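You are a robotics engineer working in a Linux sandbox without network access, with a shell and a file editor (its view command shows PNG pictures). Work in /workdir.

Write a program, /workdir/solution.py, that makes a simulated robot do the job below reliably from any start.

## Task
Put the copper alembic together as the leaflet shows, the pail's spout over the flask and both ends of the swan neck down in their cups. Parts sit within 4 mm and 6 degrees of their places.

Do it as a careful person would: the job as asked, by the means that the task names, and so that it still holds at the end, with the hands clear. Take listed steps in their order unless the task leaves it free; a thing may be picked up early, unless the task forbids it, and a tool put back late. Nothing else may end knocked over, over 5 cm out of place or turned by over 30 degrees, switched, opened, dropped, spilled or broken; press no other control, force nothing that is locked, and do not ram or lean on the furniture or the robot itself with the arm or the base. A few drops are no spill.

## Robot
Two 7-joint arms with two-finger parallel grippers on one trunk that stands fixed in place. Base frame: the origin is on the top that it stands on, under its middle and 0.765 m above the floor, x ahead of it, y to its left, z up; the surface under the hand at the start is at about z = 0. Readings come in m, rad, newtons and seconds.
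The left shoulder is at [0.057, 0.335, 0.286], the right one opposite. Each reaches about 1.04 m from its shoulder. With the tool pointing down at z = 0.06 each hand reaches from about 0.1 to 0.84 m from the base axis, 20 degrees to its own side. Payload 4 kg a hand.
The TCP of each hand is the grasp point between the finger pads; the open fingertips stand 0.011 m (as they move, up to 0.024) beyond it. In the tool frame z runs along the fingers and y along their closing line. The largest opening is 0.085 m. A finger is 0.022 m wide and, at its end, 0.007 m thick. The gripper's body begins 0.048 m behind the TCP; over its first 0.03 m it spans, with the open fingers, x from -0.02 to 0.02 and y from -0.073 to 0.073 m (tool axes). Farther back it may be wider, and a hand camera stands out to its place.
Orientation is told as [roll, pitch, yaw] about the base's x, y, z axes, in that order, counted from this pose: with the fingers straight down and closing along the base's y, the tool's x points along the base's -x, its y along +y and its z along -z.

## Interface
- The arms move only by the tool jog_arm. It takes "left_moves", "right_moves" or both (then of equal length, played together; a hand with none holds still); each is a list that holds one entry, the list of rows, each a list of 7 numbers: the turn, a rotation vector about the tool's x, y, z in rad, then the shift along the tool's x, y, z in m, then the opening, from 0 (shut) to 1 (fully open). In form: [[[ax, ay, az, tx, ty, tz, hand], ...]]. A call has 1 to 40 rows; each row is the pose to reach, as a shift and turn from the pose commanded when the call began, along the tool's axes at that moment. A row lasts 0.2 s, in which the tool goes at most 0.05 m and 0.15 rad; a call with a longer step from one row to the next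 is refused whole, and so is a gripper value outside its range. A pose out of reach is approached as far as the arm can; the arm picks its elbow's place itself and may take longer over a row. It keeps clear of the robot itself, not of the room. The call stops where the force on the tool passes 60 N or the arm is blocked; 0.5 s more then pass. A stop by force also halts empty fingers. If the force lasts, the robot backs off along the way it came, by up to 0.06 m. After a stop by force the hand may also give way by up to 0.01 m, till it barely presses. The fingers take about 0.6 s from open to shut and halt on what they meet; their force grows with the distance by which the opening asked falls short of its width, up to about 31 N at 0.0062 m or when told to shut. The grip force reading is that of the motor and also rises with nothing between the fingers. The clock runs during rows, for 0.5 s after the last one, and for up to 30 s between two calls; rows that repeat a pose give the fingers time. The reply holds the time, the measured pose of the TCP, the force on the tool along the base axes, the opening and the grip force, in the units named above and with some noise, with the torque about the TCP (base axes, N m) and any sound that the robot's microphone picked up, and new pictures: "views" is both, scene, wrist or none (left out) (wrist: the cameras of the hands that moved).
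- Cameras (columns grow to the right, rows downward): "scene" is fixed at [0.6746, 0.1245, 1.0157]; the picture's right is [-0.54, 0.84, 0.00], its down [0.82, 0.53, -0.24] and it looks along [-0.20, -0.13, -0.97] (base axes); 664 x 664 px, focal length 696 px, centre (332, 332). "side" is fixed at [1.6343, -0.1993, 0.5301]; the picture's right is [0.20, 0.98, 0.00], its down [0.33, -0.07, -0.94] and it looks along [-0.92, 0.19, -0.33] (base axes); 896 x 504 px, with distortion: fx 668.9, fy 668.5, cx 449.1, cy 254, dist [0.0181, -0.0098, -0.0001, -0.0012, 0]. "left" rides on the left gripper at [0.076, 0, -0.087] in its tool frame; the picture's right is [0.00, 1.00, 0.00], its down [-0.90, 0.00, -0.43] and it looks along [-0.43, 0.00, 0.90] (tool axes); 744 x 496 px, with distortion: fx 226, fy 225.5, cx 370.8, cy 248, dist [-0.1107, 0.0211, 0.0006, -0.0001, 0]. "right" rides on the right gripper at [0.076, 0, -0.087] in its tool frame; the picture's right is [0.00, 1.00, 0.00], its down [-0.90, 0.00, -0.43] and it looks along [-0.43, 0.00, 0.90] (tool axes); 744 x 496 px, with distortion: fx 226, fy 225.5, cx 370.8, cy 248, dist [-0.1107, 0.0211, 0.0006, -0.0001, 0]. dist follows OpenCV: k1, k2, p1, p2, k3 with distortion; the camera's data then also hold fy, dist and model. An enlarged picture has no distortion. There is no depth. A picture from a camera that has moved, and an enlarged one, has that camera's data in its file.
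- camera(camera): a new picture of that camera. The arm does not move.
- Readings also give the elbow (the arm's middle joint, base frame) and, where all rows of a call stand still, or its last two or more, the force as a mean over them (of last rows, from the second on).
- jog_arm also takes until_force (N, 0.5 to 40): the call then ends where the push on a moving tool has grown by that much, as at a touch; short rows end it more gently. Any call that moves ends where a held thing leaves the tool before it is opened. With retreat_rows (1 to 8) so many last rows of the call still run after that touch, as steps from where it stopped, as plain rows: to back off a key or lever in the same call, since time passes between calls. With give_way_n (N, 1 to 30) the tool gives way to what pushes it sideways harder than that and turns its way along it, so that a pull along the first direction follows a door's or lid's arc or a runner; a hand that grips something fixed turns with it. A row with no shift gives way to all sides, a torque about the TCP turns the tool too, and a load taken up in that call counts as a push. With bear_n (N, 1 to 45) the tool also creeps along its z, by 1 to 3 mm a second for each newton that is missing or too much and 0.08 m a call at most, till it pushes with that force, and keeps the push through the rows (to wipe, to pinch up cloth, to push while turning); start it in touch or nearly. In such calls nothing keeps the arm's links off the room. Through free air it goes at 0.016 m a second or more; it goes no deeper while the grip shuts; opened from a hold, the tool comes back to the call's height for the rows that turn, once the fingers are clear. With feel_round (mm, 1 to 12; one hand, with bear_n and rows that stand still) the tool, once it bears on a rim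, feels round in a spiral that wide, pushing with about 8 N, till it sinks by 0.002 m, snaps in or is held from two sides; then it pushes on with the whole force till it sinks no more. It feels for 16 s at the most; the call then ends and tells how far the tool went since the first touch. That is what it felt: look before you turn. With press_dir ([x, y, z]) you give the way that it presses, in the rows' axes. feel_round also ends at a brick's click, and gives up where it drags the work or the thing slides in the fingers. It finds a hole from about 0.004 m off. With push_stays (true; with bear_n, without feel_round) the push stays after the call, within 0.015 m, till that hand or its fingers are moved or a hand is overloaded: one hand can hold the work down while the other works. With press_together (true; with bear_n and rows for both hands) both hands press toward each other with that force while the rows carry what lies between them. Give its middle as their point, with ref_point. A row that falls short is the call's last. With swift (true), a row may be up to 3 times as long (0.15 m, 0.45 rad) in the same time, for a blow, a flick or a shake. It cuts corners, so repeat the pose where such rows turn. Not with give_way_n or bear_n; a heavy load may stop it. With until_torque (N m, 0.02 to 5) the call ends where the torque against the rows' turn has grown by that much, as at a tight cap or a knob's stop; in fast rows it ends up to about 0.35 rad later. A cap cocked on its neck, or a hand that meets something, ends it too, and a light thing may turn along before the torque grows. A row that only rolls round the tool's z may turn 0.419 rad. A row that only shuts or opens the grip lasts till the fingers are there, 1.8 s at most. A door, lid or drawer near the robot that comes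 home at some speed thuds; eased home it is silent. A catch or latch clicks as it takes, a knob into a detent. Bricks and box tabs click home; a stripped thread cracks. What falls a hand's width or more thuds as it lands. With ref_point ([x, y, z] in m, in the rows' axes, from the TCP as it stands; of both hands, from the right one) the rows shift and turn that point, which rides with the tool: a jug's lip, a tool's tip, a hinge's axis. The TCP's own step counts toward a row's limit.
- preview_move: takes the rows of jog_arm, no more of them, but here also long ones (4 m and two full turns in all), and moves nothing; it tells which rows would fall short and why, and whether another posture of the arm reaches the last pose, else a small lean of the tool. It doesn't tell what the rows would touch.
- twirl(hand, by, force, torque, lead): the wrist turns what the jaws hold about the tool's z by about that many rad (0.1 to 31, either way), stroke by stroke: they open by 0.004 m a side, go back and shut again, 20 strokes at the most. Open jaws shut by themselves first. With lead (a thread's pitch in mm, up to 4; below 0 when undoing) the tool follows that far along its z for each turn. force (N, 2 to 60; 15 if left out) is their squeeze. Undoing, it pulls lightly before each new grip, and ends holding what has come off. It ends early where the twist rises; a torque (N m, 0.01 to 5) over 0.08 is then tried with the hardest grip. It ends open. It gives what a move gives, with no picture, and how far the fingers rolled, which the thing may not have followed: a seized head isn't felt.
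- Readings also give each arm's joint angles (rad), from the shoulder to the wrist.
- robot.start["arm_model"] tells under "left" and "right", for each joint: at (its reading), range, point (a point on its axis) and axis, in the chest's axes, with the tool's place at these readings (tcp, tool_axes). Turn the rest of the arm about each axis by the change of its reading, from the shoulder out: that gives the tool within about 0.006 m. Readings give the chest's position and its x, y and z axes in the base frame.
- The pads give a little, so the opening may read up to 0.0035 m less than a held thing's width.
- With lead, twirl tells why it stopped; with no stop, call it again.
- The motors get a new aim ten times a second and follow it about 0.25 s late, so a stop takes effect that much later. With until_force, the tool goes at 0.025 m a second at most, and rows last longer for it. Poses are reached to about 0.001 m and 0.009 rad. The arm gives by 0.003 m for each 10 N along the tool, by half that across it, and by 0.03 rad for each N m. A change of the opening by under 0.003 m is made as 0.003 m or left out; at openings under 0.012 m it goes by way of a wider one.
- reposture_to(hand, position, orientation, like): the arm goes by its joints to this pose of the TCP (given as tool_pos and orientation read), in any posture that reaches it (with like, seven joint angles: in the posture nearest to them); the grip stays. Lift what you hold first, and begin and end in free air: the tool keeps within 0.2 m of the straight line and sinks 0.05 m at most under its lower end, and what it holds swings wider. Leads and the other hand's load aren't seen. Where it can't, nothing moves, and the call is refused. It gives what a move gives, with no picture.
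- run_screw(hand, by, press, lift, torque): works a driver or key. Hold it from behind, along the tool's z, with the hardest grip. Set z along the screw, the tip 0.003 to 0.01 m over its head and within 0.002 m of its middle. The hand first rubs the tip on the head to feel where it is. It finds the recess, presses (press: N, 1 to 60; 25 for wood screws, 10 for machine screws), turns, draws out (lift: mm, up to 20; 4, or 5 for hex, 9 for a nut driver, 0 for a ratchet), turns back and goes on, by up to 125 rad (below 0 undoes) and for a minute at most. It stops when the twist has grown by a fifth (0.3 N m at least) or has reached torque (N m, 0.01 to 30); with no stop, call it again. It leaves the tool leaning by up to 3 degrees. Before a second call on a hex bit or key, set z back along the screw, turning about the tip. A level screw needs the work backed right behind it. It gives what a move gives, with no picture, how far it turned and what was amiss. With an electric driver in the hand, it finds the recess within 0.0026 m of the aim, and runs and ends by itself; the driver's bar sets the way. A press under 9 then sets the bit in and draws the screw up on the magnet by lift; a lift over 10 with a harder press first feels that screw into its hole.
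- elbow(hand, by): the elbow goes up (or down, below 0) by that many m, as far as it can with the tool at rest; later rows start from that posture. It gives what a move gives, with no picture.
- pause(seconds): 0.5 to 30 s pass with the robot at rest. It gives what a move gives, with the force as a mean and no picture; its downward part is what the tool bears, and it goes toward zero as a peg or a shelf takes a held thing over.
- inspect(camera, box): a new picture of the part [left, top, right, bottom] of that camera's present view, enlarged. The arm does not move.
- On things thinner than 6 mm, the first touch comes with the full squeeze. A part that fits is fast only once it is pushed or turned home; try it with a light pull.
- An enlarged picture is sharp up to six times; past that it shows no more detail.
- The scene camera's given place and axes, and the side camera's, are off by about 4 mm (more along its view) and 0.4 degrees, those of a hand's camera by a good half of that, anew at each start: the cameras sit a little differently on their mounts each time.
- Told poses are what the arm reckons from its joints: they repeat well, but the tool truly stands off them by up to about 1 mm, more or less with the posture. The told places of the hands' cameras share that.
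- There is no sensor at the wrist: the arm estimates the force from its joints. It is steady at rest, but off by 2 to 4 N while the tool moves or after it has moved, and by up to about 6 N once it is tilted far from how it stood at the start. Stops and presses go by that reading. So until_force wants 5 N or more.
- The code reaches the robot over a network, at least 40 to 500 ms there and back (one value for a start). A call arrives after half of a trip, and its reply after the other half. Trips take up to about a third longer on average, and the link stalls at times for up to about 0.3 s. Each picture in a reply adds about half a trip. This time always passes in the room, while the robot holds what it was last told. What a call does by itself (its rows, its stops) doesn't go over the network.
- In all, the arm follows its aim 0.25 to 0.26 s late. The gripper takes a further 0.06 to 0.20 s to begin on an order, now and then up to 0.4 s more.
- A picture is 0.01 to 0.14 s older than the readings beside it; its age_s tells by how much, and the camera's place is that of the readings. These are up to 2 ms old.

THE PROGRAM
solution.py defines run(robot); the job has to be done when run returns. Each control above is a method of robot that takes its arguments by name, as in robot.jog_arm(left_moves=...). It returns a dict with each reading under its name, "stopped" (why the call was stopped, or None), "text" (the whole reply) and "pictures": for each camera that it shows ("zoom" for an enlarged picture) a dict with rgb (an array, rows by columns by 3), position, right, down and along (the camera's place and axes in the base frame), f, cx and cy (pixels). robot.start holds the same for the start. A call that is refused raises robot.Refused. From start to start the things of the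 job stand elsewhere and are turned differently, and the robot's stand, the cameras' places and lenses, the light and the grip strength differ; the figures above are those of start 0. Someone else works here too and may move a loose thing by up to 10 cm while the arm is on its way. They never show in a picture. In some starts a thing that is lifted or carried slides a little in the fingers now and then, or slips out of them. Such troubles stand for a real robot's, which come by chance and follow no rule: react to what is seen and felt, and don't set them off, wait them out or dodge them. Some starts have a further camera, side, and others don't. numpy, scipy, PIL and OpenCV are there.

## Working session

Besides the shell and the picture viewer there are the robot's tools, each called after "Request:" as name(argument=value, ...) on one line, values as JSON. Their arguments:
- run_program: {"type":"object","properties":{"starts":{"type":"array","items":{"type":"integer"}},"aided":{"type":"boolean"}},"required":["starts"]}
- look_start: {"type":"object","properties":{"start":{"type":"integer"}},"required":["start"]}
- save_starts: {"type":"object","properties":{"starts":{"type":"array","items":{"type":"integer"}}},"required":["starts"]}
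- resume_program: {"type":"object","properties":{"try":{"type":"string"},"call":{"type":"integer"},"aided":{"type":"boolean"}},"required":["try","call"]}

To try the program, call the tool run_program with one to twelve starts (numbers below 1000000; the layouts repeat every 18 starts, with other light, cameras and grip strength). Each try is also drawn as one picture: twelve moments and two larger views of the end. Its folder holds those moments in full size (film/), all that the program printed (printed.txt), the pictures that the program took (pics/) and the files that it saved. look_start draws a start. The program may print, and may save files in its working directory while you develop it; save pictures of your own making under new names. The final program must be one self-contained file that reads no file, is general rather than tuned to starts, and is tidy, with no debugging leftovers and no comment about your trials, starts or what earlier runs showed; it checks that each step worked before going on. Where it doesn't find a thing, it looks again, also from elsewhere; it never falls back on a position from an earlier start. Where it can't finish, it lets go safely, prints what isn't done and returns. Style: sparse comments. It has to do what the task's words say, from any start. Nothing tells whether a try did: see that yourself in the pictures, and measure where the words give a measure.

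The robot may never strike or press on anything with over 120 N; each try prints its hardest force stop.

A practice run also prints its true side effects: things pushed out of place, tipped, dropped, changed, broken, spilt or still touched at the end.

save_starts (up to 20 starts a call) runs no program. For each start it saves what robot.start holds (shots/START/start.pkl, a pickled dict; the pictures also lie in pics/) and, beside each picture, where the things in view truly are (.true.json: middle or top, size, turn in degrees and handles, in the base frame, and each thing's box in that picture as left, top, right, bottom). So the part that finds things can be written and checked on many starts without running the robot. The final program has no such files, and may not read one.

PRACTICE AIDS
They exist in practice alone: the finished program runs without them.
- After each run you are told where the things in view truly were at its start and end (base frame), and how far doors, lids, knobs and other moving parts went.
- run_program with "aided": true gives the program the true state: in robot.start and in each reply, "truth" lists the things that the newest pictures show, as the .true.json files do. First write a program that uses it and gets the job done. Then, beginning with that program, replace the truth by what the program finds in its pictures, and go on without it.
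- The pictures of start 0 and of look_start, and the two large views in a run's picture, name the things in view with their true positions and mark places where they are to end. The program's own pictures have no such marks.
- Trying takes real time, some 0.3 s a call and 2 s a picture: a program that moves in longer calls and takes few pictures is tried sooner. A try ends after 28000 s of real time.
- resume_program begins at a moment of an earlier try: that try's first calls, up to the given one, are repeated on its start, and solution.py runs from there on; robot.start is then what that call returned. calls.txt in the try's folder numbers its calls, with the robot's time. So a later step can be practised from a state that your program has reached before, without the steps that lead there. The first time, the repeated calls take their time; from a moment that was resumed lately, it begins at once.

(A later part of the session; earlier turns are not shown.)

```bash
cd /workdir; cat src/00_head.py src/10_shapes.py src/20_parts.py
```

```text
"""Builds the table alembic from its ten parts, in the order of the leaflet.

The parts are found and measured by laying models of their outlines over the pictures.
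Grips and ways are chosen with a model of the hand and of what stands around it.
"""
from dataclasses import dataclass
from functools import cache

import cv2
import numpy as np
from scipy import ndimage
from scipy.spatial.transform import Rotation

MM = 0.001
UP = np.array([0.0, 0.0, 1.0])


def unit(v):
    return v / np.maximum(np.linalg.norm(v, axis=-1, keepdims=True), 1e-12)


def wrap(angle):
    return (angle + np.pi) % (2 * np.pi) - np.pi


def turn(vector):
    return Rotation.from_rotvec(vector).as_matrix()


def turn_of(matrix):
    return Rotation.from_matrix(matrix).as_rotvec()


def bearing(angle):
    return np.array([np.cos(angle), np.sin(angle), 0.0])


class Pose:
    def __init__(self, p=(0, 0, 0), R=None):
        self.p = np.array(p, float)
        self.R = np.eye(3) if R is None else R

    def __matmul__(self, other):
        return Pose(self.out(other.p), self.R @ other.R)

    def inv(self):
        return Pose(-self.p @ self.R, self.R.T)

    def out(self, points):
        return np.asarray(points) @ self.R.T + self.p

    def into(self, points):
        return (np.asarray(points) - self.p) @ self.R

    def moved(self, shift):
        return Pose(self.p + shift, self.R)

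    @property
    def yaw(self):
        return np.arctan2(self.R[1, 0], self.R[0, 0])

    @property
    def lean(self):
        return np.arccos(np.clip(self.R[2, 2], -1, 1))


def apart(a, b):
    """The distance and the angle between two poses."""
    return np.array([np.linalg.norm(a.p - b.p), np.arccos(np.clip((np.sum(a.R * b.R) - 1) / 2, -1, 1))])


# ---------------------------------------------------------------- shapes

class Turned:
    """A solid of revolution. Its profile (radius, height in mm) runs counter-clockwise."""
    CELL, MARGIN = 0.2 * MM, 4 * MM

    def __init__(self, profile, creases=(), at=0.0, clear=False):
        self.profile = np.array(profile, float) * MM
        self.at = np.array([at * MM, 0, 0])
        self.clear = clear
        self.crease = np.array([corner in creases for corner in profile])
        self.side = np.roll(self.profile, -1, 0) - self.profile
        self.normal = unit(self.side[:, ::-1] * [1, -1])
        self.corner = np.array([0, self.profile[:, 1].min() - self.MARGIN])
        cells = (self.profile - self.corner) / self.CELL
        size = (cells.max(0) + self.MARGIN / self.CELL).astype(int)
        mask = np.zeros(size[::-1], np.uint8)
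        cv2.fillPoly(mask, [np.round(cells * 16).astype(np.int32)], 1, shift=4)
        self.deep = ndimage.distance_transform_edt(mask) * self.CELL > 0.5 * MM

    def edges(self, eye, spacing):
        eye = eye - self.at
        points, tangents = [np.zeros((0, 3))], [np.zeros((0, 3))]
        for k, (r, z) in enumerate(self.profile):
            if r > 0:
                angle = np.linspace(0, 2 * np.pi, max(16, int(2 * np.pi * r / spacing)), False)
                radial = np.stack([np.cos(angle), np.sin(angle), 0 * angle], 1)
                facing = [n[0] * (radial @ eye - r) + n[1] * (eye[2] - z) > 0
                          for n in self.normal[[k - 1, k]]]
                keep = (facing[0] | facing[1]) if self.crease[k] else (facing[0] ^ facing[1])
                points.append((radial * r + z * UP)[keep])
                tangents.append(np.cross(UP, radial)[keep])
            n, length = self.normal[k], np.linalg.norm(self.side[k])
            if n[0] > 0.05 and length > spacing:
                cosine = (r - n[1] * (eye[2] - z) / n[0]) / max(np.hypot(*eye[:2]), 1e-6)
                if abs(cosine) < 1:
                    count = int(length / spacing)
                    line = self.profile[k] + np.outer((np.arange(count) + 0.5) / count, self.side[k])
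                    for sign in (-1, 1):
                        frame = np.array([bearing(np.arctan2(eye[1], eye[0]) + sign * np.arccos(cosine)), UP])
                        points.append(line @ frame)
                        tangents.append(np.tile(self.side[k] / length @ frame, (count, 1)))
        return np.vstack(points) + self.at, np.vstack(tangents)

    def hides(self, points, eye):
        if self.clear:
            return np.zeros(len(points), bool)
        start, way = points - self.at, unit(eye - points)
        low, high = self.profile.min(0), self.profile.max(0)
        middle, radius = UP * (low[1] + high[1]) / 2, np.hypot(high[0], (high[1] - low[1]) / 2)
        nearest = np.sum((middle - start) * way, 1)
        near = np.linalg.norm(start + nearest[:, None] * way - middle, axis=1) < radius
        steps = nearest[near, None] + np.arange(-radius, radius, 0.9 * MM)
        ray = start[near, None] + steps[..., None] * way[near, None]
        column = np.minimum(np.hypot(ray[..., 0], ray[..., 1]) / self.CELL, self.deep.shape[1] - 1)
        row = np.clip((ray[..., 2] - self.corner[1]) / self.CELL, 0, self.deep.shape[0] - 1)
        ahead = (steps > 0) & (steps < np.linalg.norm(eye - points[near], axis=1)[:, None])
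        near[near] = (self.deep[np.rint(row).astype(int), np.rint(column).astype(int)] & ahead).any(1)
        return near

    def skin(self, spacing):
        rings = []
        for corner, side in zip(self.profile, self.side):
            for share in np.linspace(0, 1, int(np.linalg.norm(side) / spacing) + 1, False):
                r, z = corner + share * side
                angle = np.linspace(0, 2 * np.pi, int(2 * np.pi * r / spacing) + 1, False)
                rings.append(np.stack([r * np.cos(angle), r * np.sin(angle), z + 0 * angle], 1))
        return np.vstack(rings) + self.at


class Tube:
    """A round tube along a path (x, y, z in mm)."""

    def __init__(self, path, radius):
        path = np.array(path, float) * MM
        run = np.r_[0, np.cumsum(np.linalg.norm(np.diff(path, axis=0), axis=1))]
        stations = np.arange(0, run[-1], MM)
        self.core = np.stack([np.interp(stations, run, path[:, k]) for k in range(3)], 1)
        self.tangent = unit(np.gradient(self.core, axis=0))
        self.radius = radius * MM

    def edges(self, eye, spacing):
        every = max(1, int(round(spacing / MM)))
        core, tangent = self.core[::every], self.tangent[::every]
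        across = np.cross(tangent, unit(eye - core))
        keep = np.linalg.norm(across, axis=1) > 0.25
        core, tangent, across = core[keep], tangent[keep], unit(across[keep]) * self.radius
        return np.vstack([core + across, core - across]), np.vstack([tangent, tangent])

    def hides(self, points, eye):
        way, core = unit(eye - points), self.core[::2]
        along = way @ core.T - np.sum(way * points, 1)[:, None]
        apart = np.sum(points ** 2, 1)[:, None] + np.sum(core ** 2, 1) - 2 * points @ core.T
        return ((apart - along ** 2 < (0.85 * self.radius) ** 2) & (along > self.radius)).any(1)

    def skin(self, spacing):
        every = max(1, int(spacing / MM))
        return (self.core[::every, None] + unit(np.indices((3, 3, 3)).reshape(3, -1).T - 1.0) * self.radius).reshape(-1, 3)


class Block:
    """A box, given by its middle and half sizes in mm."""

    def __init__(self, middle, half, turned=(0, 0, 0)):
        self.pose = Pose(np.array(middle) * MM, turn(turned))
        self.half = np.array(half) * MM

    def edges(self, eye, spacing):
        eye = self.pose.into(eye)
        points, tangents = [np.zeros((0, 3))], [np.zeros((0, 3))]
        for a, b, c in ((0, 1, 2), (1, 2, 0), (2, 0, 1)):
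            line = np.arange(spacing / 2 - self.half[a], self.half[a], spacing)
            for sb, sc in ((1, 1), (1, -1), (-1, 1), (-1, -1)):
                if (sb * eye[b] > self.half[b]) != (sc * eye[c] > self.half[c]):
                    edge = np.zeros((len(line), 3))
                    edge[:, a], edge[:, b], edge[:, c] = line, sb * self.half[b], sc * self.half[c]
                    points.append(edge)
                    tangents.append(np.tile(np.eye(3)[a], (len(line), 1)))
        return self.pose.out(np.vstack(points)), np.vstack(tangents) @ self.pose.R.T

    def hides(self, points, eye):
        start = self.pose.into(points)
        way = self.pose.into(eye) - start + 1e-12
        half = self.half - 0.4 * MM
        a, b = (-half - start) / way, (half - start) / way
        return np.maximum(np.minimum(a, b).max(1), 0) < np.minimum(np.maximum(a, b).min(1), 1)

    def skin(self, spacing):
        lines = [np.linspace(-h, h, int(2 * h / spacing) + 2) for h in self.half]
        grid = np.stack(np.meshgrid(*lines), -1).reshape(-1, 3)
        return self.pose.out(grid[(np.abs(grid) > self.half - 1e-9).any(1)])


def hidden(points, eye, things):
    """Which of the points the things, pairs of pieces and pose, hide from the eye."""
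    result = np.zeros(len(points), bool)
    for pieces, pose in things:
        local, local_eye = pose.into(points), pose.into(eye)
        for piece in pieces:
            result[~result] = piece.hides(local[~result], local_eye)
    return result


def cup(top):
    return [(10, top - 0.5), (9.6, top), (7.5, top), (5.3, top - 2.2), (5.3, top - 12), (0, top - 12)]


def ring(inner, outer, low, high, at=0.0):
    profile = [(inner, low), (outer, low), (outer, high), (inner + 1.1, high), (inner, high - 1.1)]
    return Turned(profile, profile[2:], at)


def ferrule(at, tip):
    profile = [(0, 0), (2.8, 0), (4.5, 3), (4.5, 10), (7.5, 10), (7.5, 19), (0, 19)]
    return Turned([(r, z + tip) for r, z in profile], [(7.5, 19 + tip)], at)


def post(at, top):
    return Turned([(0, -4), (10.3, -4), (10.3, top), (0, top)], [(10.3, top)], at)


def helix(radius, low, high, turns):
    angle = np.linspace(0, 2 * np.pi * turns, 200)
    return list(zip(radius * np.cos(angle), radius * np.sin(angle), np.linspace(low, high, 200)))


INNER_RING, OUTER_RING = ring(20.7, 23.9, 18, 21.6, -68), ring(38.7, 43, 18, 22, -68)
SMALL_RING = ring(18.6, 21.9, 18, 21.8, 102)
DISH = Turned([(0, 88), (34, 88), (34, 98), (30.6, 98), (29.5, 97), (29.5, 92), (0, 92)], [(34, 98), (30.6, 98)], 44)
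SPOUT = Tube([(29, 0, 14), (52, 0, 12.4), (55.5, 0, 11.2), (58, 0, 8), (58, 0, 4)], 2.6)
BARS = [Block((*(36 * bearing(a)[:2]), 26.5), (2, 4, 17.5), a * UP) for a in np.radians(range(0, 360, 60))]
LEAD = Tube([(23, 0, 57), (17, 11, 60.3), (5.2, 6.8, 62.2), (0, 0, 67), (0, 0, 84)], 2.5)

SHAPES = dict(
    stand=[INNER_RING, OUTER_RING, SMALL_RING, DISH, Block((0, 0, 9), (130, 60, 9))],
    burner=[Turned([(0, 0), (18.5, 0), (20, 2), (20, 20), (16, 25), (7, 27), (7, 32), (2.8, 32), (2.8, 39), (0, 39)],
                   [(7, 32), (2.8, 39)])],
    brazier=[Turned([(35, 0), (37, 0), (38, 1), (38, 9), (35, 9)]),
             Turned([(34, 44), (38, 44), (38, 58), (35.7, 58), (34, 56.4)]), *BARS],
    boiler=[Turned([(0, 0), (30.5, 0), (33.5, 3), (33.5, 8), (39, 8), (45, 20), (47.5, 33), (46.3, 46), (39, 60),
                    (28, 68), (28, 88), (26.8, 88), (25.5, 86), (25.5, 66), (20, 66), (20, 10), (0, 10)],
                   [(28, 88), (26.8, 88), (20, 66)])],
    sieve=[Turned([(0, 0), (23.5, 0), (24.1, 0.6), (24.1, 3), (6, 3), (6, 27.8), (4.8, 29), (0, 29)], [(4.8, 29)])],
    column=[Turned([(0, 0), (23, 0), (25, 2), (25, 10), (29, 10), (29, 14), (28, 15), (28, 56), (29, 60), (26.8, 60),
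                    (25.4, 57.5), (25.4, 44), (0, 44)], [(29, 60), (26.8, 60)])],
    helmet=[Turned([(0, 0), (23, 0), (25, 2), (25, 10), (28, 10), (28, 12.5), (26.5, 14), (29.5, 20), (30, 28),
                    (27, 38), (18.5, 46), (10.5, 51), (9, 55), (10, 55)] + cup(68), cup(68)[2:4])],
    flask=[Turned([(0, 0), (16, 0), (18, 2), (18, 28), (15, 37), (8, 44), (8, 54), (9.5, 56), (7, 56), (7, 50), (0, 50)],
                  [(9.5, 56), (7, 56)])],
    pail=[Turned([(0, 0), (27.5, 0), (29, 1.5), (29, 72), (30, 75), (27.4, 75), (26.4, 72), (26.4, 3), (0, 3)],
                 [(30, 75), (27.4, 75)]), SPOUT],
    coil=[Turned([(0, 84), (8, 84), (10, 87)] + cup(105), cup(105)[2:4]), Tube(helix(23, 2.5, 57, 5), 2.5), LEAD],
    neck=[ferrule(-56, 64), ferrule(56, 0),
          Tube([(x, 0, z) for x, z in [(-56, 83), (-56, 97), (-54.6, 101.8), (-52, 107.5), (-45, 113.3), (-33, 118.5),
                                       (-27, 119.6), (-21, 118.8), (38, 94.1), (42.7, 91.2), (46.6, 85.8), (54.7, 67),
                                       (56, 61), (56, 19)]], 5)],
    rack=[post(-56, 74), post(56, 10)],
    leaflet=[Block((0, -28.5, 132.5), (210, 1, 148.5), (-0.468, 0, 0))])


@dataclass
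class Part:
    """How a part is held and where it belongs. Lengths are in mm, heights over its foot."""
    base: str             # what it rests on
    seat: tuple           # its place in the frame of that
    socket: list          # the pieces of the base that receive it
    depth: float          # how far it sinks in
    width: float          # across the grip
    grip: float           # height of the middle of the grip
    floor: float          # the fingers stay above this
    mark: list = None     # the pieces that show how it is turned
    ways: int = 24        # in how many ways round it can be seated


PARTS = dict(
    burner=Part("stand", (-68, 0, 18), [INNER_RING, OUTER_RING], 4, 40, 16, 8),
    brazier=Part("stand", (-68, 0, 18), [OUTER_RING], 4, 76, 47, 30, BARS, 6),
    boiler=Part("brazier", (0, 0, 49), SHAPES["brazier"][:2], 9, 56, 78, 69),
    sieve=Part("boiler", (0, 0, 66), SHAPES["boiler"], 22, 12, 24, 8),
    column=Part("boiler", (0, 0, 78), SHAPES["boiler"], 10, 57, 45, 20),
    helmet=Part("column", (0, 0, 50), SHAPES["column"], 10, 20, 61, 52),
    flask=Part("stand", (102, 0, 18), [SMALL_RING], 4, 36, 21, 9),
    pail=Part("stand", (44, 0, 92), [DISH], 6, 59, 61, 30, [SPOUT], 1),
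    coil=Part("pail", (0, 0, 3), SHAPES["pail"][:1], 72, 20, 96, 80, SHAPES["coil"][1:], 1),
    neck=Part("coil", (-56, 0, 95), SHAPES["coil"][:1], 10, 10, 106, 90, SHAPES["neck"], 1))
```

```bash
cd /workdir; cat src/30_fit.py src/40_arm.py
```

```text
# ---------------------------------------------------------------- measuring in pictures

class View:
    """A picture with its camera, and the things that may stand in its way."""

    def __init__(self, picture, camera=None, screens=()):
        axes = np.stack([picture["right"], picture["down"], picture["along"]], 1)
        self.camera = camera or Pose(picture["position"], Rotation.from_matrix(axes).as_matrix())
        self.focal = np.array([picture["f"], picture.get("fy", picture["f"])])
        self.centre = np.array([picture["cx"], picture["cy"]]) - 0.5
        self.dist = picture.get("dist", np.zeros(5))
        self.rgb = picture["rgb"]
        self.size = np.array(self.rgb.shape[1::-1])
        self.screens = list(screens)
        self.softened = {}

    def project(self, points):
        local = self.camera.into(points)
        flat = local[..., :2] / np.maximum(local[..., 2:], 1e-3)
        square = np.minimum(np.sum(flat ** 2, -1, keepdims=True), 9)
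        return flat * (1 + self.dist[0] * square + self.dist[1] * square ** 2) * self.focal + self.centre

    def shows(self, pixels, margin=2):
        return np.all((pixels > margin) & (pixels < self.size - 1 - margin), -1)

    def scale(self, point):
        """Pixels to the metre around a point."""
        return self.focal[0] / max(self.camera.into(point)[2], 0.02)

    def sample(self, pixels, blur=0.7):
        blur = max(0.7, round(blur * 2) / 2)
        if blur not in self.softened:
            self.softened[blur] = cv2.GaussianBlur(np.sqrt(self.rgb.astype(np.float32) + 20) * 22, (0, 0), blur)
        return cv2.remap(self.softened[blur], pixels.astype(np.float32), None, cv2.INTER_LINEAR,
                         borderMode=cv2.BORDER_REPLICATE)


def outline(view, pieces, pose, spacing):
    """The visible edge points of a thing, in its own frame, and their normals in the picture."""
    eye = pose.into(view.camera.p)
    points, tangents = (np.vstack(x) for x in zip(*(piece.edges(eye, spacing) for piece in pieces)))
    total = len(points)
    keep = view.shows(view.project(pose.out(points)), 4)
    keep[keep] = ~hidden(pose.out(points[keep]), view.camera.p, [(pieces, pose)])
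    total -= np.sum(view.shows(view.project(pose.out(points)), 4) & ~keep)
    keep[keep] = ~hidden(pose.out(points[keep]), view.camera.p, view.screens)
    points, tangents = points[keep], tangents[keep]
    along = view.project(pose.out(points + tangents * 0.1 * MM)) - view.project(pose.out(points))
    return points, unit(along[:, ::-1] * [1, -1]), len(points) / max(total, 1)


def slopes(view, pixels, normals, reach, blur):
    """How sharply the colour changes along each normal, at whole pixels within the reach."""
    steps = np.arange(-reach - 1, reach + 2)
    colours = view.sample(pixels[:, None] + steps[:, None] * normals[:, None], blur)
    return np.linalg.norm(colours[:, 2:] - colours[:, :-2], axis=2) / 2


@dataclass
class Fit:
    pose: Pose
    match: float = 0.0   # share of the visible outline that lies on an edge
    seen: float = 0.0    # share of the outline that is in view


def slide(view, pieces, pose, reach, axes=None):
    """Tries the thing at shifts within the reach, level unless axes are given; gives the best."""
    points, normals, _ = outline(view, pieces, pose, 2 * MM)
    if len(points) < 12:
        return pose
    points = pose.out(points)
    axes = np.eye(3)[:2] if axes is None else np.array(axes)
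    scale = view.scale(points.mean(0))
    step = max(reach / 14, 0.7 / scale, 0.3 * MM)
    line = np.arange(-np.ceil(reach / step), np.ceil(reach / step) + 1) * step
    shifts = np.stack(np.meshgrid(*[line] * len(axes)), -1).reshape(-1, len(axes))
    shifts = shifts[np.linalg.norm(shifts, axis=1) <= reach + step / 2] @ axes
    pixels = view.project(points + shifts[:, None])
    blur = max(0.7, 0.5 * step * scale)
    across, along = (np.linalg.norm(view.sample(pixels + way, blur) - view.sample(pixels - way, blur), axis=2)
                     for way in (normals, normals[:, ::-1] * [1, -1]))
    score = np.mean((across - along) / (across + along + 16 / blur), 1)
    return pose.moved(shifts[np.argmax(score)])


def refine(views, pieces, pose, freedom, windows=(1.5, 1.0, 0.6, 0.45), pivot=(0, 0, 0), axes=np.eye(3)):
    """Pulls the outline onto the edges. Freedom: how far it may shift (m) and turn (rad), by axis."""
    origin, freedom = pose, np.maximum(freedom, 1e-6)
    offset = np.zeros(6)

    def placed(offset):
        R = turn(axes @ offset[3:]) @ origin.R
        return Pose(origin.out(pivot) + axes @ offset[:3] - R @ pivot, R)

    for window in windows:
        rows, misses, weights, hits, seen = [], [], [], [], []
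        for view in views:
            scale = view.scale(pose.out(pivot))
            points, normals, share = outline(view, pieces, pose, max(MM, 3 / scale))
            seen.append(share)
            if len(points) < 12:
                continue
            pixels = view.project(pose.out(points))
            reach = int(max(2.0, window * MM * scale)) + 1
            slope = slopes(view, pixels, normals, reach, max(0.7, 0.12 * MM * scale))
            steps = np.arange(1 - reach, reach)
            peaks = (slope[:, 1:-1] >= slope[:, :-2]) & (slope[:, 1:-1] > slope[:, 2:])
            merit = peaks * np.sqrt(slope[:, 1:-1]) * np.exp(-(steps / reach) ** 2)
            best = merit.argmax(1)
            a, b, c = (slope[np.arange(len(best)), best + k] for k in range(3))
            miss = steps[best] + np.clip(0.5 * (a - c) / np.minimum(a - 2 * b + c, -1e-6), -0.5, 0.5)
            strength = (merit.max(1) > 0) * b ** 2 / (b ** 2 + 16)
            rates = [np.sum((view.project(placed(offset + d).out(points)) - pixels) * normals, 1) / 1e-5
                     for d in np.eye(6) * 1e-5]
            tolerance = max(0.8, 0.3 * MM * scale)
            rows.append(np.stack(rates, 1) / tolerance)
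            misses.append(miss / tolerance)
            weights.append(strength)
            hits.append((strength > 0.25) & (np.abs(miss) < tolerance))
        if not rows:
            return Fit(pose)
        rows, misses, weights = np.vstack(rows), np.concatenate(misses), np.concatenate(weights)
        change = np.zeros(6)
        for softness in (3 * window, 2 * window, 1.5 * window, 1.5 * window):
            weight = 0.2 * weights / (1 + ((misses - rows @ change) / softness) ** 2) ** 2
            change = np.linalg.solve((rows.T * weight) @ rows + np.diag(freedom ** -2),
                                     (rows.T * weight) @ misses - offset / freedom ** 2)
        offset = offset + change
        pose = placed(offset)
    return Fit(pose, float(np.concatenate(hits).mean()), max(seen))


# ---------------------------------------------------------------- the arms

OPEN = 0.085
TOLD_ZERO = np.diag([-1.0, 1.0, -1.0])
FINGERS_DOWN = np.diag([1.0, -1.0, -1.0])
UPPER_ARM, FOREARM, WRIST = 0.4208, 0.3143, 0.3097


class Trouble(Exception):
    """A step did not work out."""


def attitude(heading, tilt=0.0):
    """Fingers down and the camera toward the heading; the tilt swings the fingertips that way."""
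    return turn(heading * UP) @ turn([0, -tilt, 0]) @ FINGERS_DOWN


def fingertip(width):
    """How far the fingertips stand beyond the TCP at this opening."""
    return np.sqrt(0.0575 ** 2 - (width / 2 - 0.0057) ** 2) - 0.0328


def fingers(width):
    def link(side, start, end, broad, thick):
        (y, z), (dy, dz) = np.add(start, end) / 2, np.subtract(end, start)
        return Block((0, side * y, z), (broad, thick, np.hypot(dy, dz) / 2), (-side * np.arctan2(dy, dz), 0, 0))

    half, tip = width / 2 / MM, fingertip(width) / MM
    return [Block((0, 0, -87), (19, 37, 25))] + [link(side, *shape) for side in (1, -1) for shape in (
        ((half + 3.4, tip - 38), (half + 3.4, tip), 11, 3.4),
        ((half + 10, tip - 40), (half + 9, tip - 8), 7.5, 3),
        ((half + 2, tip - 45), (half + 26, tip - 51), 13.5, 6),
        ((13, -77), (half + 8, tip - 46), 19.5, 6),
        ((58 + 0.12 * half, -68 - 0.53 * half), (half + 25, tip - 46), 13.5, 6.5))]


HAND_BODY = np.vstack([piece.skin(14 * MM) for piece in (
    Turned([(0, -200), (45, -200), (40, -150), (38, -100), (0, -100)]), Block((70, 0, -114), (33, 15, 21)),
    Block((-47, 0, -117), (13, 16, 22)), Block((55, 0, -185), (25, 45, 15)))])


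def hand_points(width):
    pieces = fingers(width)
    return np.vstack([HAND_BODY] + [piece.skin(7 * MM if piece.half[1] < 4 * MM else 14 * MM) for piece in pieces])


def pad_edges(width):
    """The edges of the finger pads that the hand's own camera sees."""
    lines = np.array([[(11, 1.75, -36), (11, 1.75, -8)], [(11, 6.8, -36), (11, 6.8, -8)],
                      [(-11, 0.2, -36), (-11, 0.2, -8)], [(11, 2.3, -37.9), (11, 6.4, -37.9)],
                      [(-4, 0.25, 0), (4, 0.25, 0)], [(9, 1.7, -0.6), (9, 5.8, -0.6)]])
    lines = lines + np.array([0, width / 2, fingertip(width)]) / MM
    return [Tube(line * [1, side, 1], 0) for line in lines for side in (1, -1)]


class Arm:
    def __init__(self, robot, side):
        self.robot, self.side = robot, side
        self.sign = 1 if side == "left" else -1
        self.shoulder = np.array([0.06, 0.33 * self.sign, 0.286])
        self.rest = Pose((0.26, 0.31 * self.sign, 0.37), attitude(0))
        self.opening = OPEN
        self.read(robot.start)
        self.aim = self.pose
        self.whole = robot.start["pictures"][side]
        self.lens = self.pose.inv() @ View(self.whole).camera

    def read(self, reply):
        def told(name):
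            return np.array(reply[f"{self.side}_{name}"])

        self.pose = Pose(told("tool_pos"), Rotation.from_euler("xyz", told("orientation")).as_matrix() @ TOLD_ZERO)
        self.width, self.force = float(told("gripper_width")), told("wrist_force")
        self.joints = told("joint angles")

    def posture(self, pose):
        """The joint angles with the elbow up and the middle line of the links; None if out of easy reach."""
        wrist = pose.p - WRIST * pose.R[:, 2]
        x, y, z = wrist - self.shoulder
        span, out, azimuth = np.linalg.norm([x, y, z]), np.hypot(x, y), np.arctan2(y, x)
        if not (0.27 < span < 0.728 and out > 0.12 and x > -0.1 and wrist[2] < 0.77):
            return None
        bend = np.arccos((span ** 2 - UPPER_ARM ** 2 - FOREARM ** 2) / (2 * UPPER_ARM * FOREARM))
        droop = np.arctan2(out, z) - np.arctan2(FOREARM * np.sin(bend), UPPER_ARM + FOREARM * np.cos(bend))
        along = bearing(azimuth) * np.sin(droop + bend) + UP * np.cos(droop + bend)
        across = bearing(azimuth + np.pi / 2)
        m = np.array([np.cross(across, along), across, along]) @ pose.R
        joints = np.array([-azimuth, droop, 0, bend, np.arctan2(m[1, 2], m[0, 2]), np.arccos(m[2, 2]),
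                           np.arctan2(-m[2, 1], m[2, 0])]) * [self.sign, 1, 1, 1, self.sign, 1, self.sign]
        if not (0.25 < joints[5] < 1.95 and abs(joints[4]) < 2.0 and abs(joints[6]) < 2.7):
            return None
        return joints, np.vstack([np.linspace(wrist - FOREARM * along, wrist, 9),
                                  np.linspace(wrist, pose.p - 0.2 * pose.R[:, 2], 4)])

    def line(self, start, goal, shares):
        """Poses between two others; the hand turns the way round that its wrist allows."""
        ends = []
        for pose in (start, goal):
            swing = unit(np.cross(-UP, pose.R[:, 2])) * np.arccos(np.clip(-pose.R[2, 2], -1, 1))
            outward = np.arctan2(*(pose.p - self.shoulder)[1::-1])
            heading = outward + wrap(Pose(R=turn(-swing) @ pose.R).yaw - outward)
            ends.append(np.r_[pose.p, turn(-heading * UP) @ swing, heading])
        return [Pose(x[:3], turn(x[6] * UP) @ turn(x[3:6]) @ FINGERS_DOWN)
                for x in ends[0] + np.outer(shares, ends[1] - ends[0])]

    def jog(self, poses, **stops):
        """Goes through the poses, one to a row. Tells whether it got to the end."""
        for first in range(0, len(poses), 40):
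            chunk = poses[first:first + 40]
            rows = [[float(x) for x in (*turn_of(step.R), *step.p, self.opening / OPEN)]
                    for step in (self.aim.inv() @ pose for pose in chunk)]
            reply = self.robot.jog_arm(**{f"{self.side}_moves": [rows]}, views="none", **stops)
            self.read(reply)
            self.aim = chunk[-1]
            if reply["stopped"] or "out of reach" in reply["text"] or max(apart(self.pose, self.aim) / [5 * MM, 0.05]) > 1:
                self.aim = self.pose
                return False
        return True

    def paced(self, poses, step):
        """Rows along a chain of poses, easing in and out."""
        times = np.cumsum([0] + [max(apart(a, b) / [step, 0.12]) + 1e-6 for a, b in zip(poses, poses[1:])])
        share = np.linspace(0, 1, int(1.5 * times[-1]) + 3)[1:]
        places = np.interp((3 - 2 * share) * share ** 2 * times[-1], times, np.arange(len(poses))) - 1e-9
        return [self.line(poses[int(at)], poses[int(at) + 1], [at % 1])[0] for at in places]

    def go(self, *goals, step=0.03, **stops):
        """Straight to each goal in turn."""
        legs = zip((self.aim, *goals), goals)
        return self.jog([row for a, b in legs for row in self.paced(self.line(a, b, np.linspace(0, 1, 9)), step)], **stops)

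    def grip(self, opening):
        self.opening = min(opening, OPEN)
        self.jog([self.aim] * 3)

    def straighten(self):
        """Brings the elbow back up, where the plans expect it."""
        posture = self.posture(self.aim)
        if posture is None or np.abs(posture[0] - self.joints).max() < 0.35:
            return
        try:
            self.read(self.robot.reposture_to(
                hand=self.side, position=self.aim.p.tolist(), like=posture[0].tolist(),
                orientation=Rotation.from_matrix(self.aim.R @ TOLD_ZERO).as_euler("xyz").tolist()))
            self.aim = self.pose
        except self.robot.Refused:
            pass

    def unwind(self):
        """From any start to the rest pose: up, in toward the shoulder, and the camera to the outside."""
        start = self.pose
        high = np.r_[start.p[:2], max(start.p[2], self.rest.p[2] - 0.02)]
        for goal in (high, self.rest.p):
            self.jog(self.paced([self.aim, Pose(goal, self.aim.R)], 0.03))
        twist = -self.sign * self.joints[6]
        self.jog([self.aim @ Pose(R=turn(twist * share * UP)) for share in np.linspace(0, 1, 16)[1:]])
        self.go(self.rest)
        self.straighten()

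    def view(self, points, screens=()):
        """An enlarged picture from the hand's camera that takes in the points."""
        camera = self.pose @ self.lens
        whole = View(self.whole, camera)
        pixels = np.clip(whole.project(points), 0, whole.size)
        middle = (pixels.min(0) + pixels.max(0)) / 2
        half = np.maximum(np.ptp(pixels, axis=0) / 2 + 8, whole.size / 12)
        box = np.clip([middle - half, middle + half], 0, whole.size).astype(int).ravel().tolist()
        picture = self.robot.inspect(camera=self.side, box=box)["pictures"]["zoom"]
        return View(picture, camera, [(fingers(self.width), self.pose), *screens])

    def calibrate(self):
        """Finds how the camera really sits on the hand, from where it sees the finger pads."""
        edges = pad_edges(self.width)
        view = self.view(self.pose.out(np.vstack([edge.core for edge in edges]) * [2, 1.2, 1]))
        view.screens, view.camera = [], self.lens
        pose = slide(view, edges, Pose(), 7 * MM, np.eye(3))
        fit = refine([view], edges, pose, [3 * MM] * 3 + [0.004] * 3, (0.8, 0.6, 0.4))
        if fit.match > 0.5:
            self.lens = fit.pose.inv() @ self.lens
        return fit
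```

```bash
cd /workdir; cat src/50_room.py src/80_job.py
```

```text
# ---------------------------------------------------------------- room to move

@cache
def skin(name, spacing):
    return np.vstack([piece.skin(spacing) for piece in SHAPES[name]])


class Room:
    """What stands on the table, as heights within growing distances of each spot."""
    CORNER, CELL, CELLS = np.array([-0.1, -0.8]), 2 * MM, np.array([620, 800])
    RINGS = np.array([0, 2, 4, 6, 10, 14, 20, 28, 38, 50, 66, 90]) * MM
    LINK = 0.05
    BUNCH = [0.17, 0.26, 0.45, 0.52], [0.09, 0.16, 0.15, 0.0]

    def __init__(self, things, flowers):
        self.flowers = flowers
        layer = np.zeros(self.CELLS, np.float32)
        for name, pose in things.items():
            points = pose.out(skin(name, 1.8 * MM))
            np.maximum.at(layer, self.cells(points), points[:, 2])
        layers = []
        for growth in np.rint(np.diff(self.RINGS) / self.CELL).astype(int):
            layer = cv2.dilate(layer, cv2.getStructuringElement(cv2.MORPH_ELLIPSE, (2 * growth + 1,) * 2))
            layers.append(layer)
        self.heights = np.dstack(layers)

    def cells(self, points):
        return tuple(np.clip((points[:, :2] - self.CORNER) / self.CELL, 0, self.CELLS - 1).astype(int).T)

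    def clearance(self, points):
        over = np.maximum(points[:, 2:] - self.heights[self.cells(points)], 0)
        return np.hypot(self.RINGS[:-1] + MM, over).min(1)

    def off_flowers(self, points):
        if self.flowers is None:
            return np.ones(len(points))
        aside = np.linalg.norm(points[:, :2] - self.flowers, axis=1) - np.interp(points[:, 2], *self.BUNCH)
        return np.maximum(aside, points[:, 2] - self.BUNCH[0][-1])

    def strain(self, arm, pose, body):
        """How hard a pose is on the arm and how little room it leaves around the points that ride on the tool."""
        posture = arm.posture(pose)
        if posture is None:
            return np.inf
        points, (joints, links) = pose.out(body), posture
        wanted = 4 * MM + 0.1 * np.linalg.norm(body, axis=1)
        room = np.r_[np.minimum(self.clearance(points) / wanted, self.off_flowers(points) / 0.03),
                     (np.minimum(self.clearance(links), self.off_flowers(links)) - self.LINK) / 0.03]
        if room.min() < 0.2:
            return np.inf
        lack = np.maximum(1 - room, 0) ** 2
        return 4 * lack.max() + 0.3 * lack.sum() + 0.04 * joints[6] ** 2 + 0.03 / joints[3] ** 2

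    def lift(self, points, margin):
        """How far the points have to rise to keep the margin."""
        layer = np.searchsorted(self.RINGS[1:], margin - 1e-6)
        return max(0.0, (self.heights[(*self.cells(points), layer)] + margin - points[:, 2]).max())

    def way(self, arm, goal, body):
        """Legs of poses to the goal: straight up, across like a string drawn over all that is there, and down."""
        length, angle = apart(arm.aim, goal)
        shares = np.linspace(0, 1, int(max(length / 0.012, angle / 0.06)) + 3)
        aside = unit(np.cross(UP, goal.p - arm.aim.p)) * np.sin(np.pi * shares)[:, None]
        line = arm.line(arm.aim, goal, shares)
        for margin, gap in ((0.02, 0.02), (0.01, 0.0)):
            for bow in (0, 0.05, -0.05, 0.1, -0.1, 0.17, -0.17, 0.25, -0.25):
                poses = [pose.moved(bow * shift) for pose, shift in zip(line, aside)]
                lifts = taut([max(self.lift(pose.out(body), margin),
                                  self.lift(pose.out(np.outer([-0.24, -0.28, -WRIST], UP)), margin + 0.046))
                              for pose in poses])
                poses = [pose.moved(lift * UP) for pose, lift in zip(poses, lifts)]
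                if all(self.passes(arm, pose, body, gap) for pose in poses[1:]):
                    return [arm.aim, poses[0]], poses, [poses[-1], goal]
        raise Trouble(f"the {arm.side} arm has no clear way")

    def passes(self, arm, pose, body, gap):
        posture = arm.posture(pose)
        return (posture is not None and self.off_flowers(pose.out(body)).min() > gap
                and min(self.off_flowers(posture[1]).min(), self.clearance(posture[1]).min()) > self.LINK + gap / 2)


def taut(heights):
    """The line of a string drawn over evenly spaced heights."""
    held = [0]
    while held[-1] < len(heights) - 1:
        ahead = np.array(heights[held[-1] + 1:]) - heights[held[-1]]
        held.append(held[-1] + 1 + int(np.argmax(ahead / np.arange(1, len(ahead) + 1))))
    return np.interp(np.arange(len(heights)), held, np.array(heights)[held])


# ---------------------------------------------------------------- the job

TILTS = np.radians([0, 10, 20, 30, 40, 50, -10, -20, -30])
HEADINGS = np.radians(range(0, 360, 15))
LEVEL = np.array([3 * MM, 3 * MM, 0, 0, 0, 0])


@dataclass
class Plan:
    arm: Arm
    held: Pose     # the part in the tool's frame
    spin: float    # how the part is turned on its seat
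    rise: float    # how high over its grip the hand is clear of the part
    cost: float


def grasp(part, pose, R):
    """Where the TCP goes for the pads to take the standing part at its grip."""
    tips = max(part.grip - 7, part.floor + 8.5 * np.hypot(*R[:2, 2])) * MM
    return Pose(pose.out((tips - 6 * MM * R[2, 2]) * UP) - R[:, 2] * (fingertip(part.width * MM) - 6 * MM), R)


def spun(pose, angle):
    return pose @ Pose(R=turn(angle * UP))


class Job:
    def __init__(self, robot):
        self.arms = [Arm(robot, side) for side in ("left", "right")]
        self.things, self.flowers = {}, None
        self.done = []

    def room(self, without=None):
        return Room({name: pose for name, pose in self.things.items() if name != without}, self.flowers)

    def screens(self, without=()):
        return [(SHAPES[name], pose) for name, pose in self.things.items() if name not in without]

    def travel(self, arm, goal, room, load=np.zeros((0, 3))):
        for other in self.arms:
            if other is not arm and max(apart(other.aim, other.rest)) > 0.03:
                self.follow(other, other.rest, self.room(), hand_points(other.width))
        self.follow(arm, goal, room, np.vstack([hand_points(max(arm.width, arm.opening)), load]))

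    def follow(self, arm, goal, room, body):
        legs = [leg for leg in room.way(arm, goal, body) if max(apart(leg[0], leg[-1])) > 0.3 * MM]
        if not arm.jog([row for leg in legs for row in arm.paced(leg, 0.03)]):
            raise Trouble(f"the {arm.side} arm was stopped on its way")
        arm.straighten()

    def seat(self, name):
        """Where the part belongs, given where the things under it were last seen."""
        part = PARTS[name]
        yaw = self.things["stand"].yaw
        seat = Pose(self.things[part.base].p, turn(yaw * UP)) @ Pose(np.array(part.seat) * MM)
        if name == "neck":
            first, second = self.things["helmet"].p, self.things["coil"].p
            seat = Pose([*(first + second)[:2] / 2, seat.p[2]], turn(np.arctan2(*(second - first)[1::-1]) * UP))
        return seat

    def plan(self, name):
        """The arm and the grip that leave most room, both where the part stands and where it goes."""
        part, pose, seat, room = PARTS[name], self.things[name], self.seat(name), self.room(name)
        upright = Pose(pose.p, turn(pose.yaw * UP))
        taking, leaving = (hand_points(min(part.width * MM + play, OPEN)) for play in (12 * MM, 7 * MM))
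        rise = max(skin(name, 3 * MM)[:, 2].max() - (part.grip - 40) * MM, 0.06)

        def cost(arm, tool, body, rise):
            return room.strain(arm, tool, body) if arm.posture(tool.moved(rise * UP)) else np.inf

        picks = []
        for arm in self.arms:
            for heading in (pose.yaw + np.array([0, np.pi]) if name == "neck" else HEADINGS):
                for tilt in TILTS:
                    tool = grasp(part, upright, attitude(heading, tilt))
                    picks.append((cost(arm, tool, taking, rise + 0.01) + tilt ** 2 - 0.3 * min(tilt, 0)
                                  - 0.5 * arm.sign * pose.p[1], arm, tool))
        best = Plan(None, None, 0, rise, np.inf)
        for first, arm, tool in sorted(picks, key=lambda pick: pick[0]):
            held = tool.inv() @ upright
            for spin in np.linspace(0, 2 * np.pi, part.ways, False) if first < best.cost else ():
                total = first + 0.05 * abs(wrap(seat.yaw + spin - pose.yaw))
                if total < best.cost:
                    total += cost(arm, spun(seat, spin) @ held.inv(), leaving, part.depth * MM + 0.06)
                if total < best.cost:
                    best = Plan(arm, held, spin, rise, total)
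        if best.arm is None:
            raise Trouble(f"there is no room to handle the {name}")
        return best

    def locate(self, name, view, reach):
        """Measures a standing part near the place where it is thought to be."""
        part, pose = PARTS[name], self.things[name]
        pieces = SHAPES[name] + (SHAPES["rack"] if name == "neck" else [])
        pose = slide(view, pieces, pose, reach)
        return refine([view], pieces, pose, LEVEL + [0, 0, 0, 0, 0, 0.05 * bool(part.mark)])

    def around(self, name, pose, margin):
        points = pose.out(skin(name, 8 * MM))
        return (points[:, None] + margin * np.vstack([np.eye(3)[:2], -np.eye(3)[:2]])).reshape(-1, 3)

    def take(self, name):
        part, plan = PARTS[name], self.plan(name)
        arm = plan.arm

        def tool():
            return self.things[name] @ plan.held.inv()

        arm.opening = OPEN
        self.travel(arm, tool().moved(plan.rise * UP), self.room())
        for reach in (15 * MM, 6 * MM):
            view = arm.view(self.around(name, self.things[name], reach), self.screens([name, "rack"]))
            fit = self.locate(name, view, reach)
            if fit.match < 0.4:
                raise Trouble(f"the {name} is not where it was")
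            self.things[name] = fit.pose
            if reach > 10 * MM:
                arm.opening = min((part.width + 12) * MM, OPEN)
                arm.go(tool().moved(plan.rise * UP))
                if not arm.go(tool(), step=0.012, until_force=9):
                    arm.go(arm.aim.moved(plan.rise * UP))
                    raise Trouble(f"the hand met something by the {name}")
        if abs(arm.pose.into(tool().p)[1]) > 1.2 * MM:
            arm.go(tool())
        arm.grip(0)
        plan.held = arm.pose.inv() @ self.things.pop(name)
        plan.held.p[1] -= plan.held.out(part.grip * MM * UP)[1]
        self.check_grip(name, plan)
        return plan

    def check_grip(self, name, plan):
        if abs(plan.arm.width - PARTS[name].width * MM) > 5 * MM:
            raise Trouble(f"the {name} is not in the hand")

    def in_hand(self, name, plan, view):
        """Measures how the part sits in the fingers now."""
        tool, pivot = plan.arm.pose, PARTS[name].grip * MM * UP
        freedom = [2 * MM, 0.3 * MM, 1 * MM, 0.005, 0.02, 0.005]
        fit = refine([view], SHAPES[name], tool @ plan.held, freedom, pivot=pivot, axes=tool.R)
        plan.held = tool.inv() @ fit.pose
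        return fit

    def sockets(self, name):
        bases = {PARTS[name].base: PARTS[name].socket}
        return {**bases, "helmet": SHAPES["helmet"]} if name == "neck" else bases

    def lookout(self, name, plan, over, room, load):
        """A pose beside the seat from which the camera sees the socket past the part."""
        arm, body = plan.arm, np.vstack([hand_points(plan.arm.width), load])
        options = []
        for angle in np.radians(range(0, 360, 30)):
            for aside, higher in ((0.035, 0.0), (0.06, 0.0), (0.09, 0.0), (0.06, 0.04), (0.09, 0.04)):
                tool = over.moved(aside * bearing(angle) + higher * UP)
                if room.lift(tool.out(body), 0.014) > 0 or not room.passes(arm, tool, body, 0.02):
                    continue
                merit = 1.0
                for base, pieces in self.sockets(name).items():
                    view = View(arm.whole, tool @ arm.lens, [(fingers(arm.width), tool), (SHAPES[name], tool @ plan.held)])
                    points, _, seen = outline(view, pieces, self.things[base], 5 * MM)
                    if seen:
                        merit = min(merit, seen * unit(view.camera.p - self.things[base].out(points.mean(0)))[2])
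                    else:
                        merit = 0
                options.append((merit - aside - higher - 0.3 * np.linalg.norm(tool.p - arm.aim.p), tool))
        return max(options, key=lambda option: option[0])[1] if options else over

    def put(self, name, plan):
        part, arm, room = PARTS[name], plan.arm, self.room()
        load = plan.held.out(skin(name, 6 * MM))

        def tool(above):
            return (spun(self.seat(name), plan.spin) @ plan.held.inv()).moved(above * MM * UP)

        self.travel(arm, self.lookout(name, plan, tool(part.depth + 24), room, load), room, load)
        self.check_grip(name, plan)
        sockets = self.sockets(name)
        points = [self.things[base].out(piece.skin(8 * MM)) for base in sockets for piece in sockets[base]]
        view = arm.view(np.vstack(points + [arm.pose.out(load)]))
        self.in_hand(name, plan, view)
        view.screens.append((SHAPES[name], arm.pose @ plan.held))
        for base, pieces in sockets.items():
            self.measure_socket(base, pieces, view)
        self.travel(arm, tool(part.depth + 24), room, load)
        arm.go(tool(part.depth + 6))
        self.check_grip(name, plan)
        self.in_hand(name, plan, arm.view(arm.pose.out(load)))
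        arm.go(tool(part.depth + 3))
        arm.go(tool(-1.5), step=0.005, until_force=10)
        short = arm.pose.p[2] - tool(0).p[2]
        if short > 2.2 * MM:
            arm.go(tool(part.depth + 24))
            raise Trouble(f"the {name} does not go in")
        self.things[name] = spun(self.seat(name), plan.spin)
        arm.grip(arm.width + 7 * MM)
        arm.go(arm.aim.moved(plan.rise * UP))
        arm.grip(OPEN)

    def measure_socket(self, base, pieces, view):
        pose = slide(view, pieces, self.things[base], 5 * MM)
        fit = refine([view], pieces, pose, LEVEL)
        if fit.match > 0.4:
            self.things[base] = fit.pose
        return fit

    def check_seated(self, name, arm):
        view = arm.view(self.around(name, self.things[name], 5 * MM), self.screens([name]))
        pose = slide(view, SHAPES[name], self.things[name], 4 * MM)
        fit = refine([view], SHAPES[name], pose, [3 * MM] * 3 + [0.03] * 3)
        return fit

    def assemble(self):
        for arm in self.arms:
            arm.unwind()
            arm.calibrate()
        self.survey()
        for name in PARTS:
            plan = self.take(name)
            self.put(name, plan)
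            self.check_seated(name, plan.arm)
            self.done.append(name)
        for arm in self.arms:
            self.travel(arm, arm.rest, self.room())


def run(robot):
    Job(robot).assemble()
```

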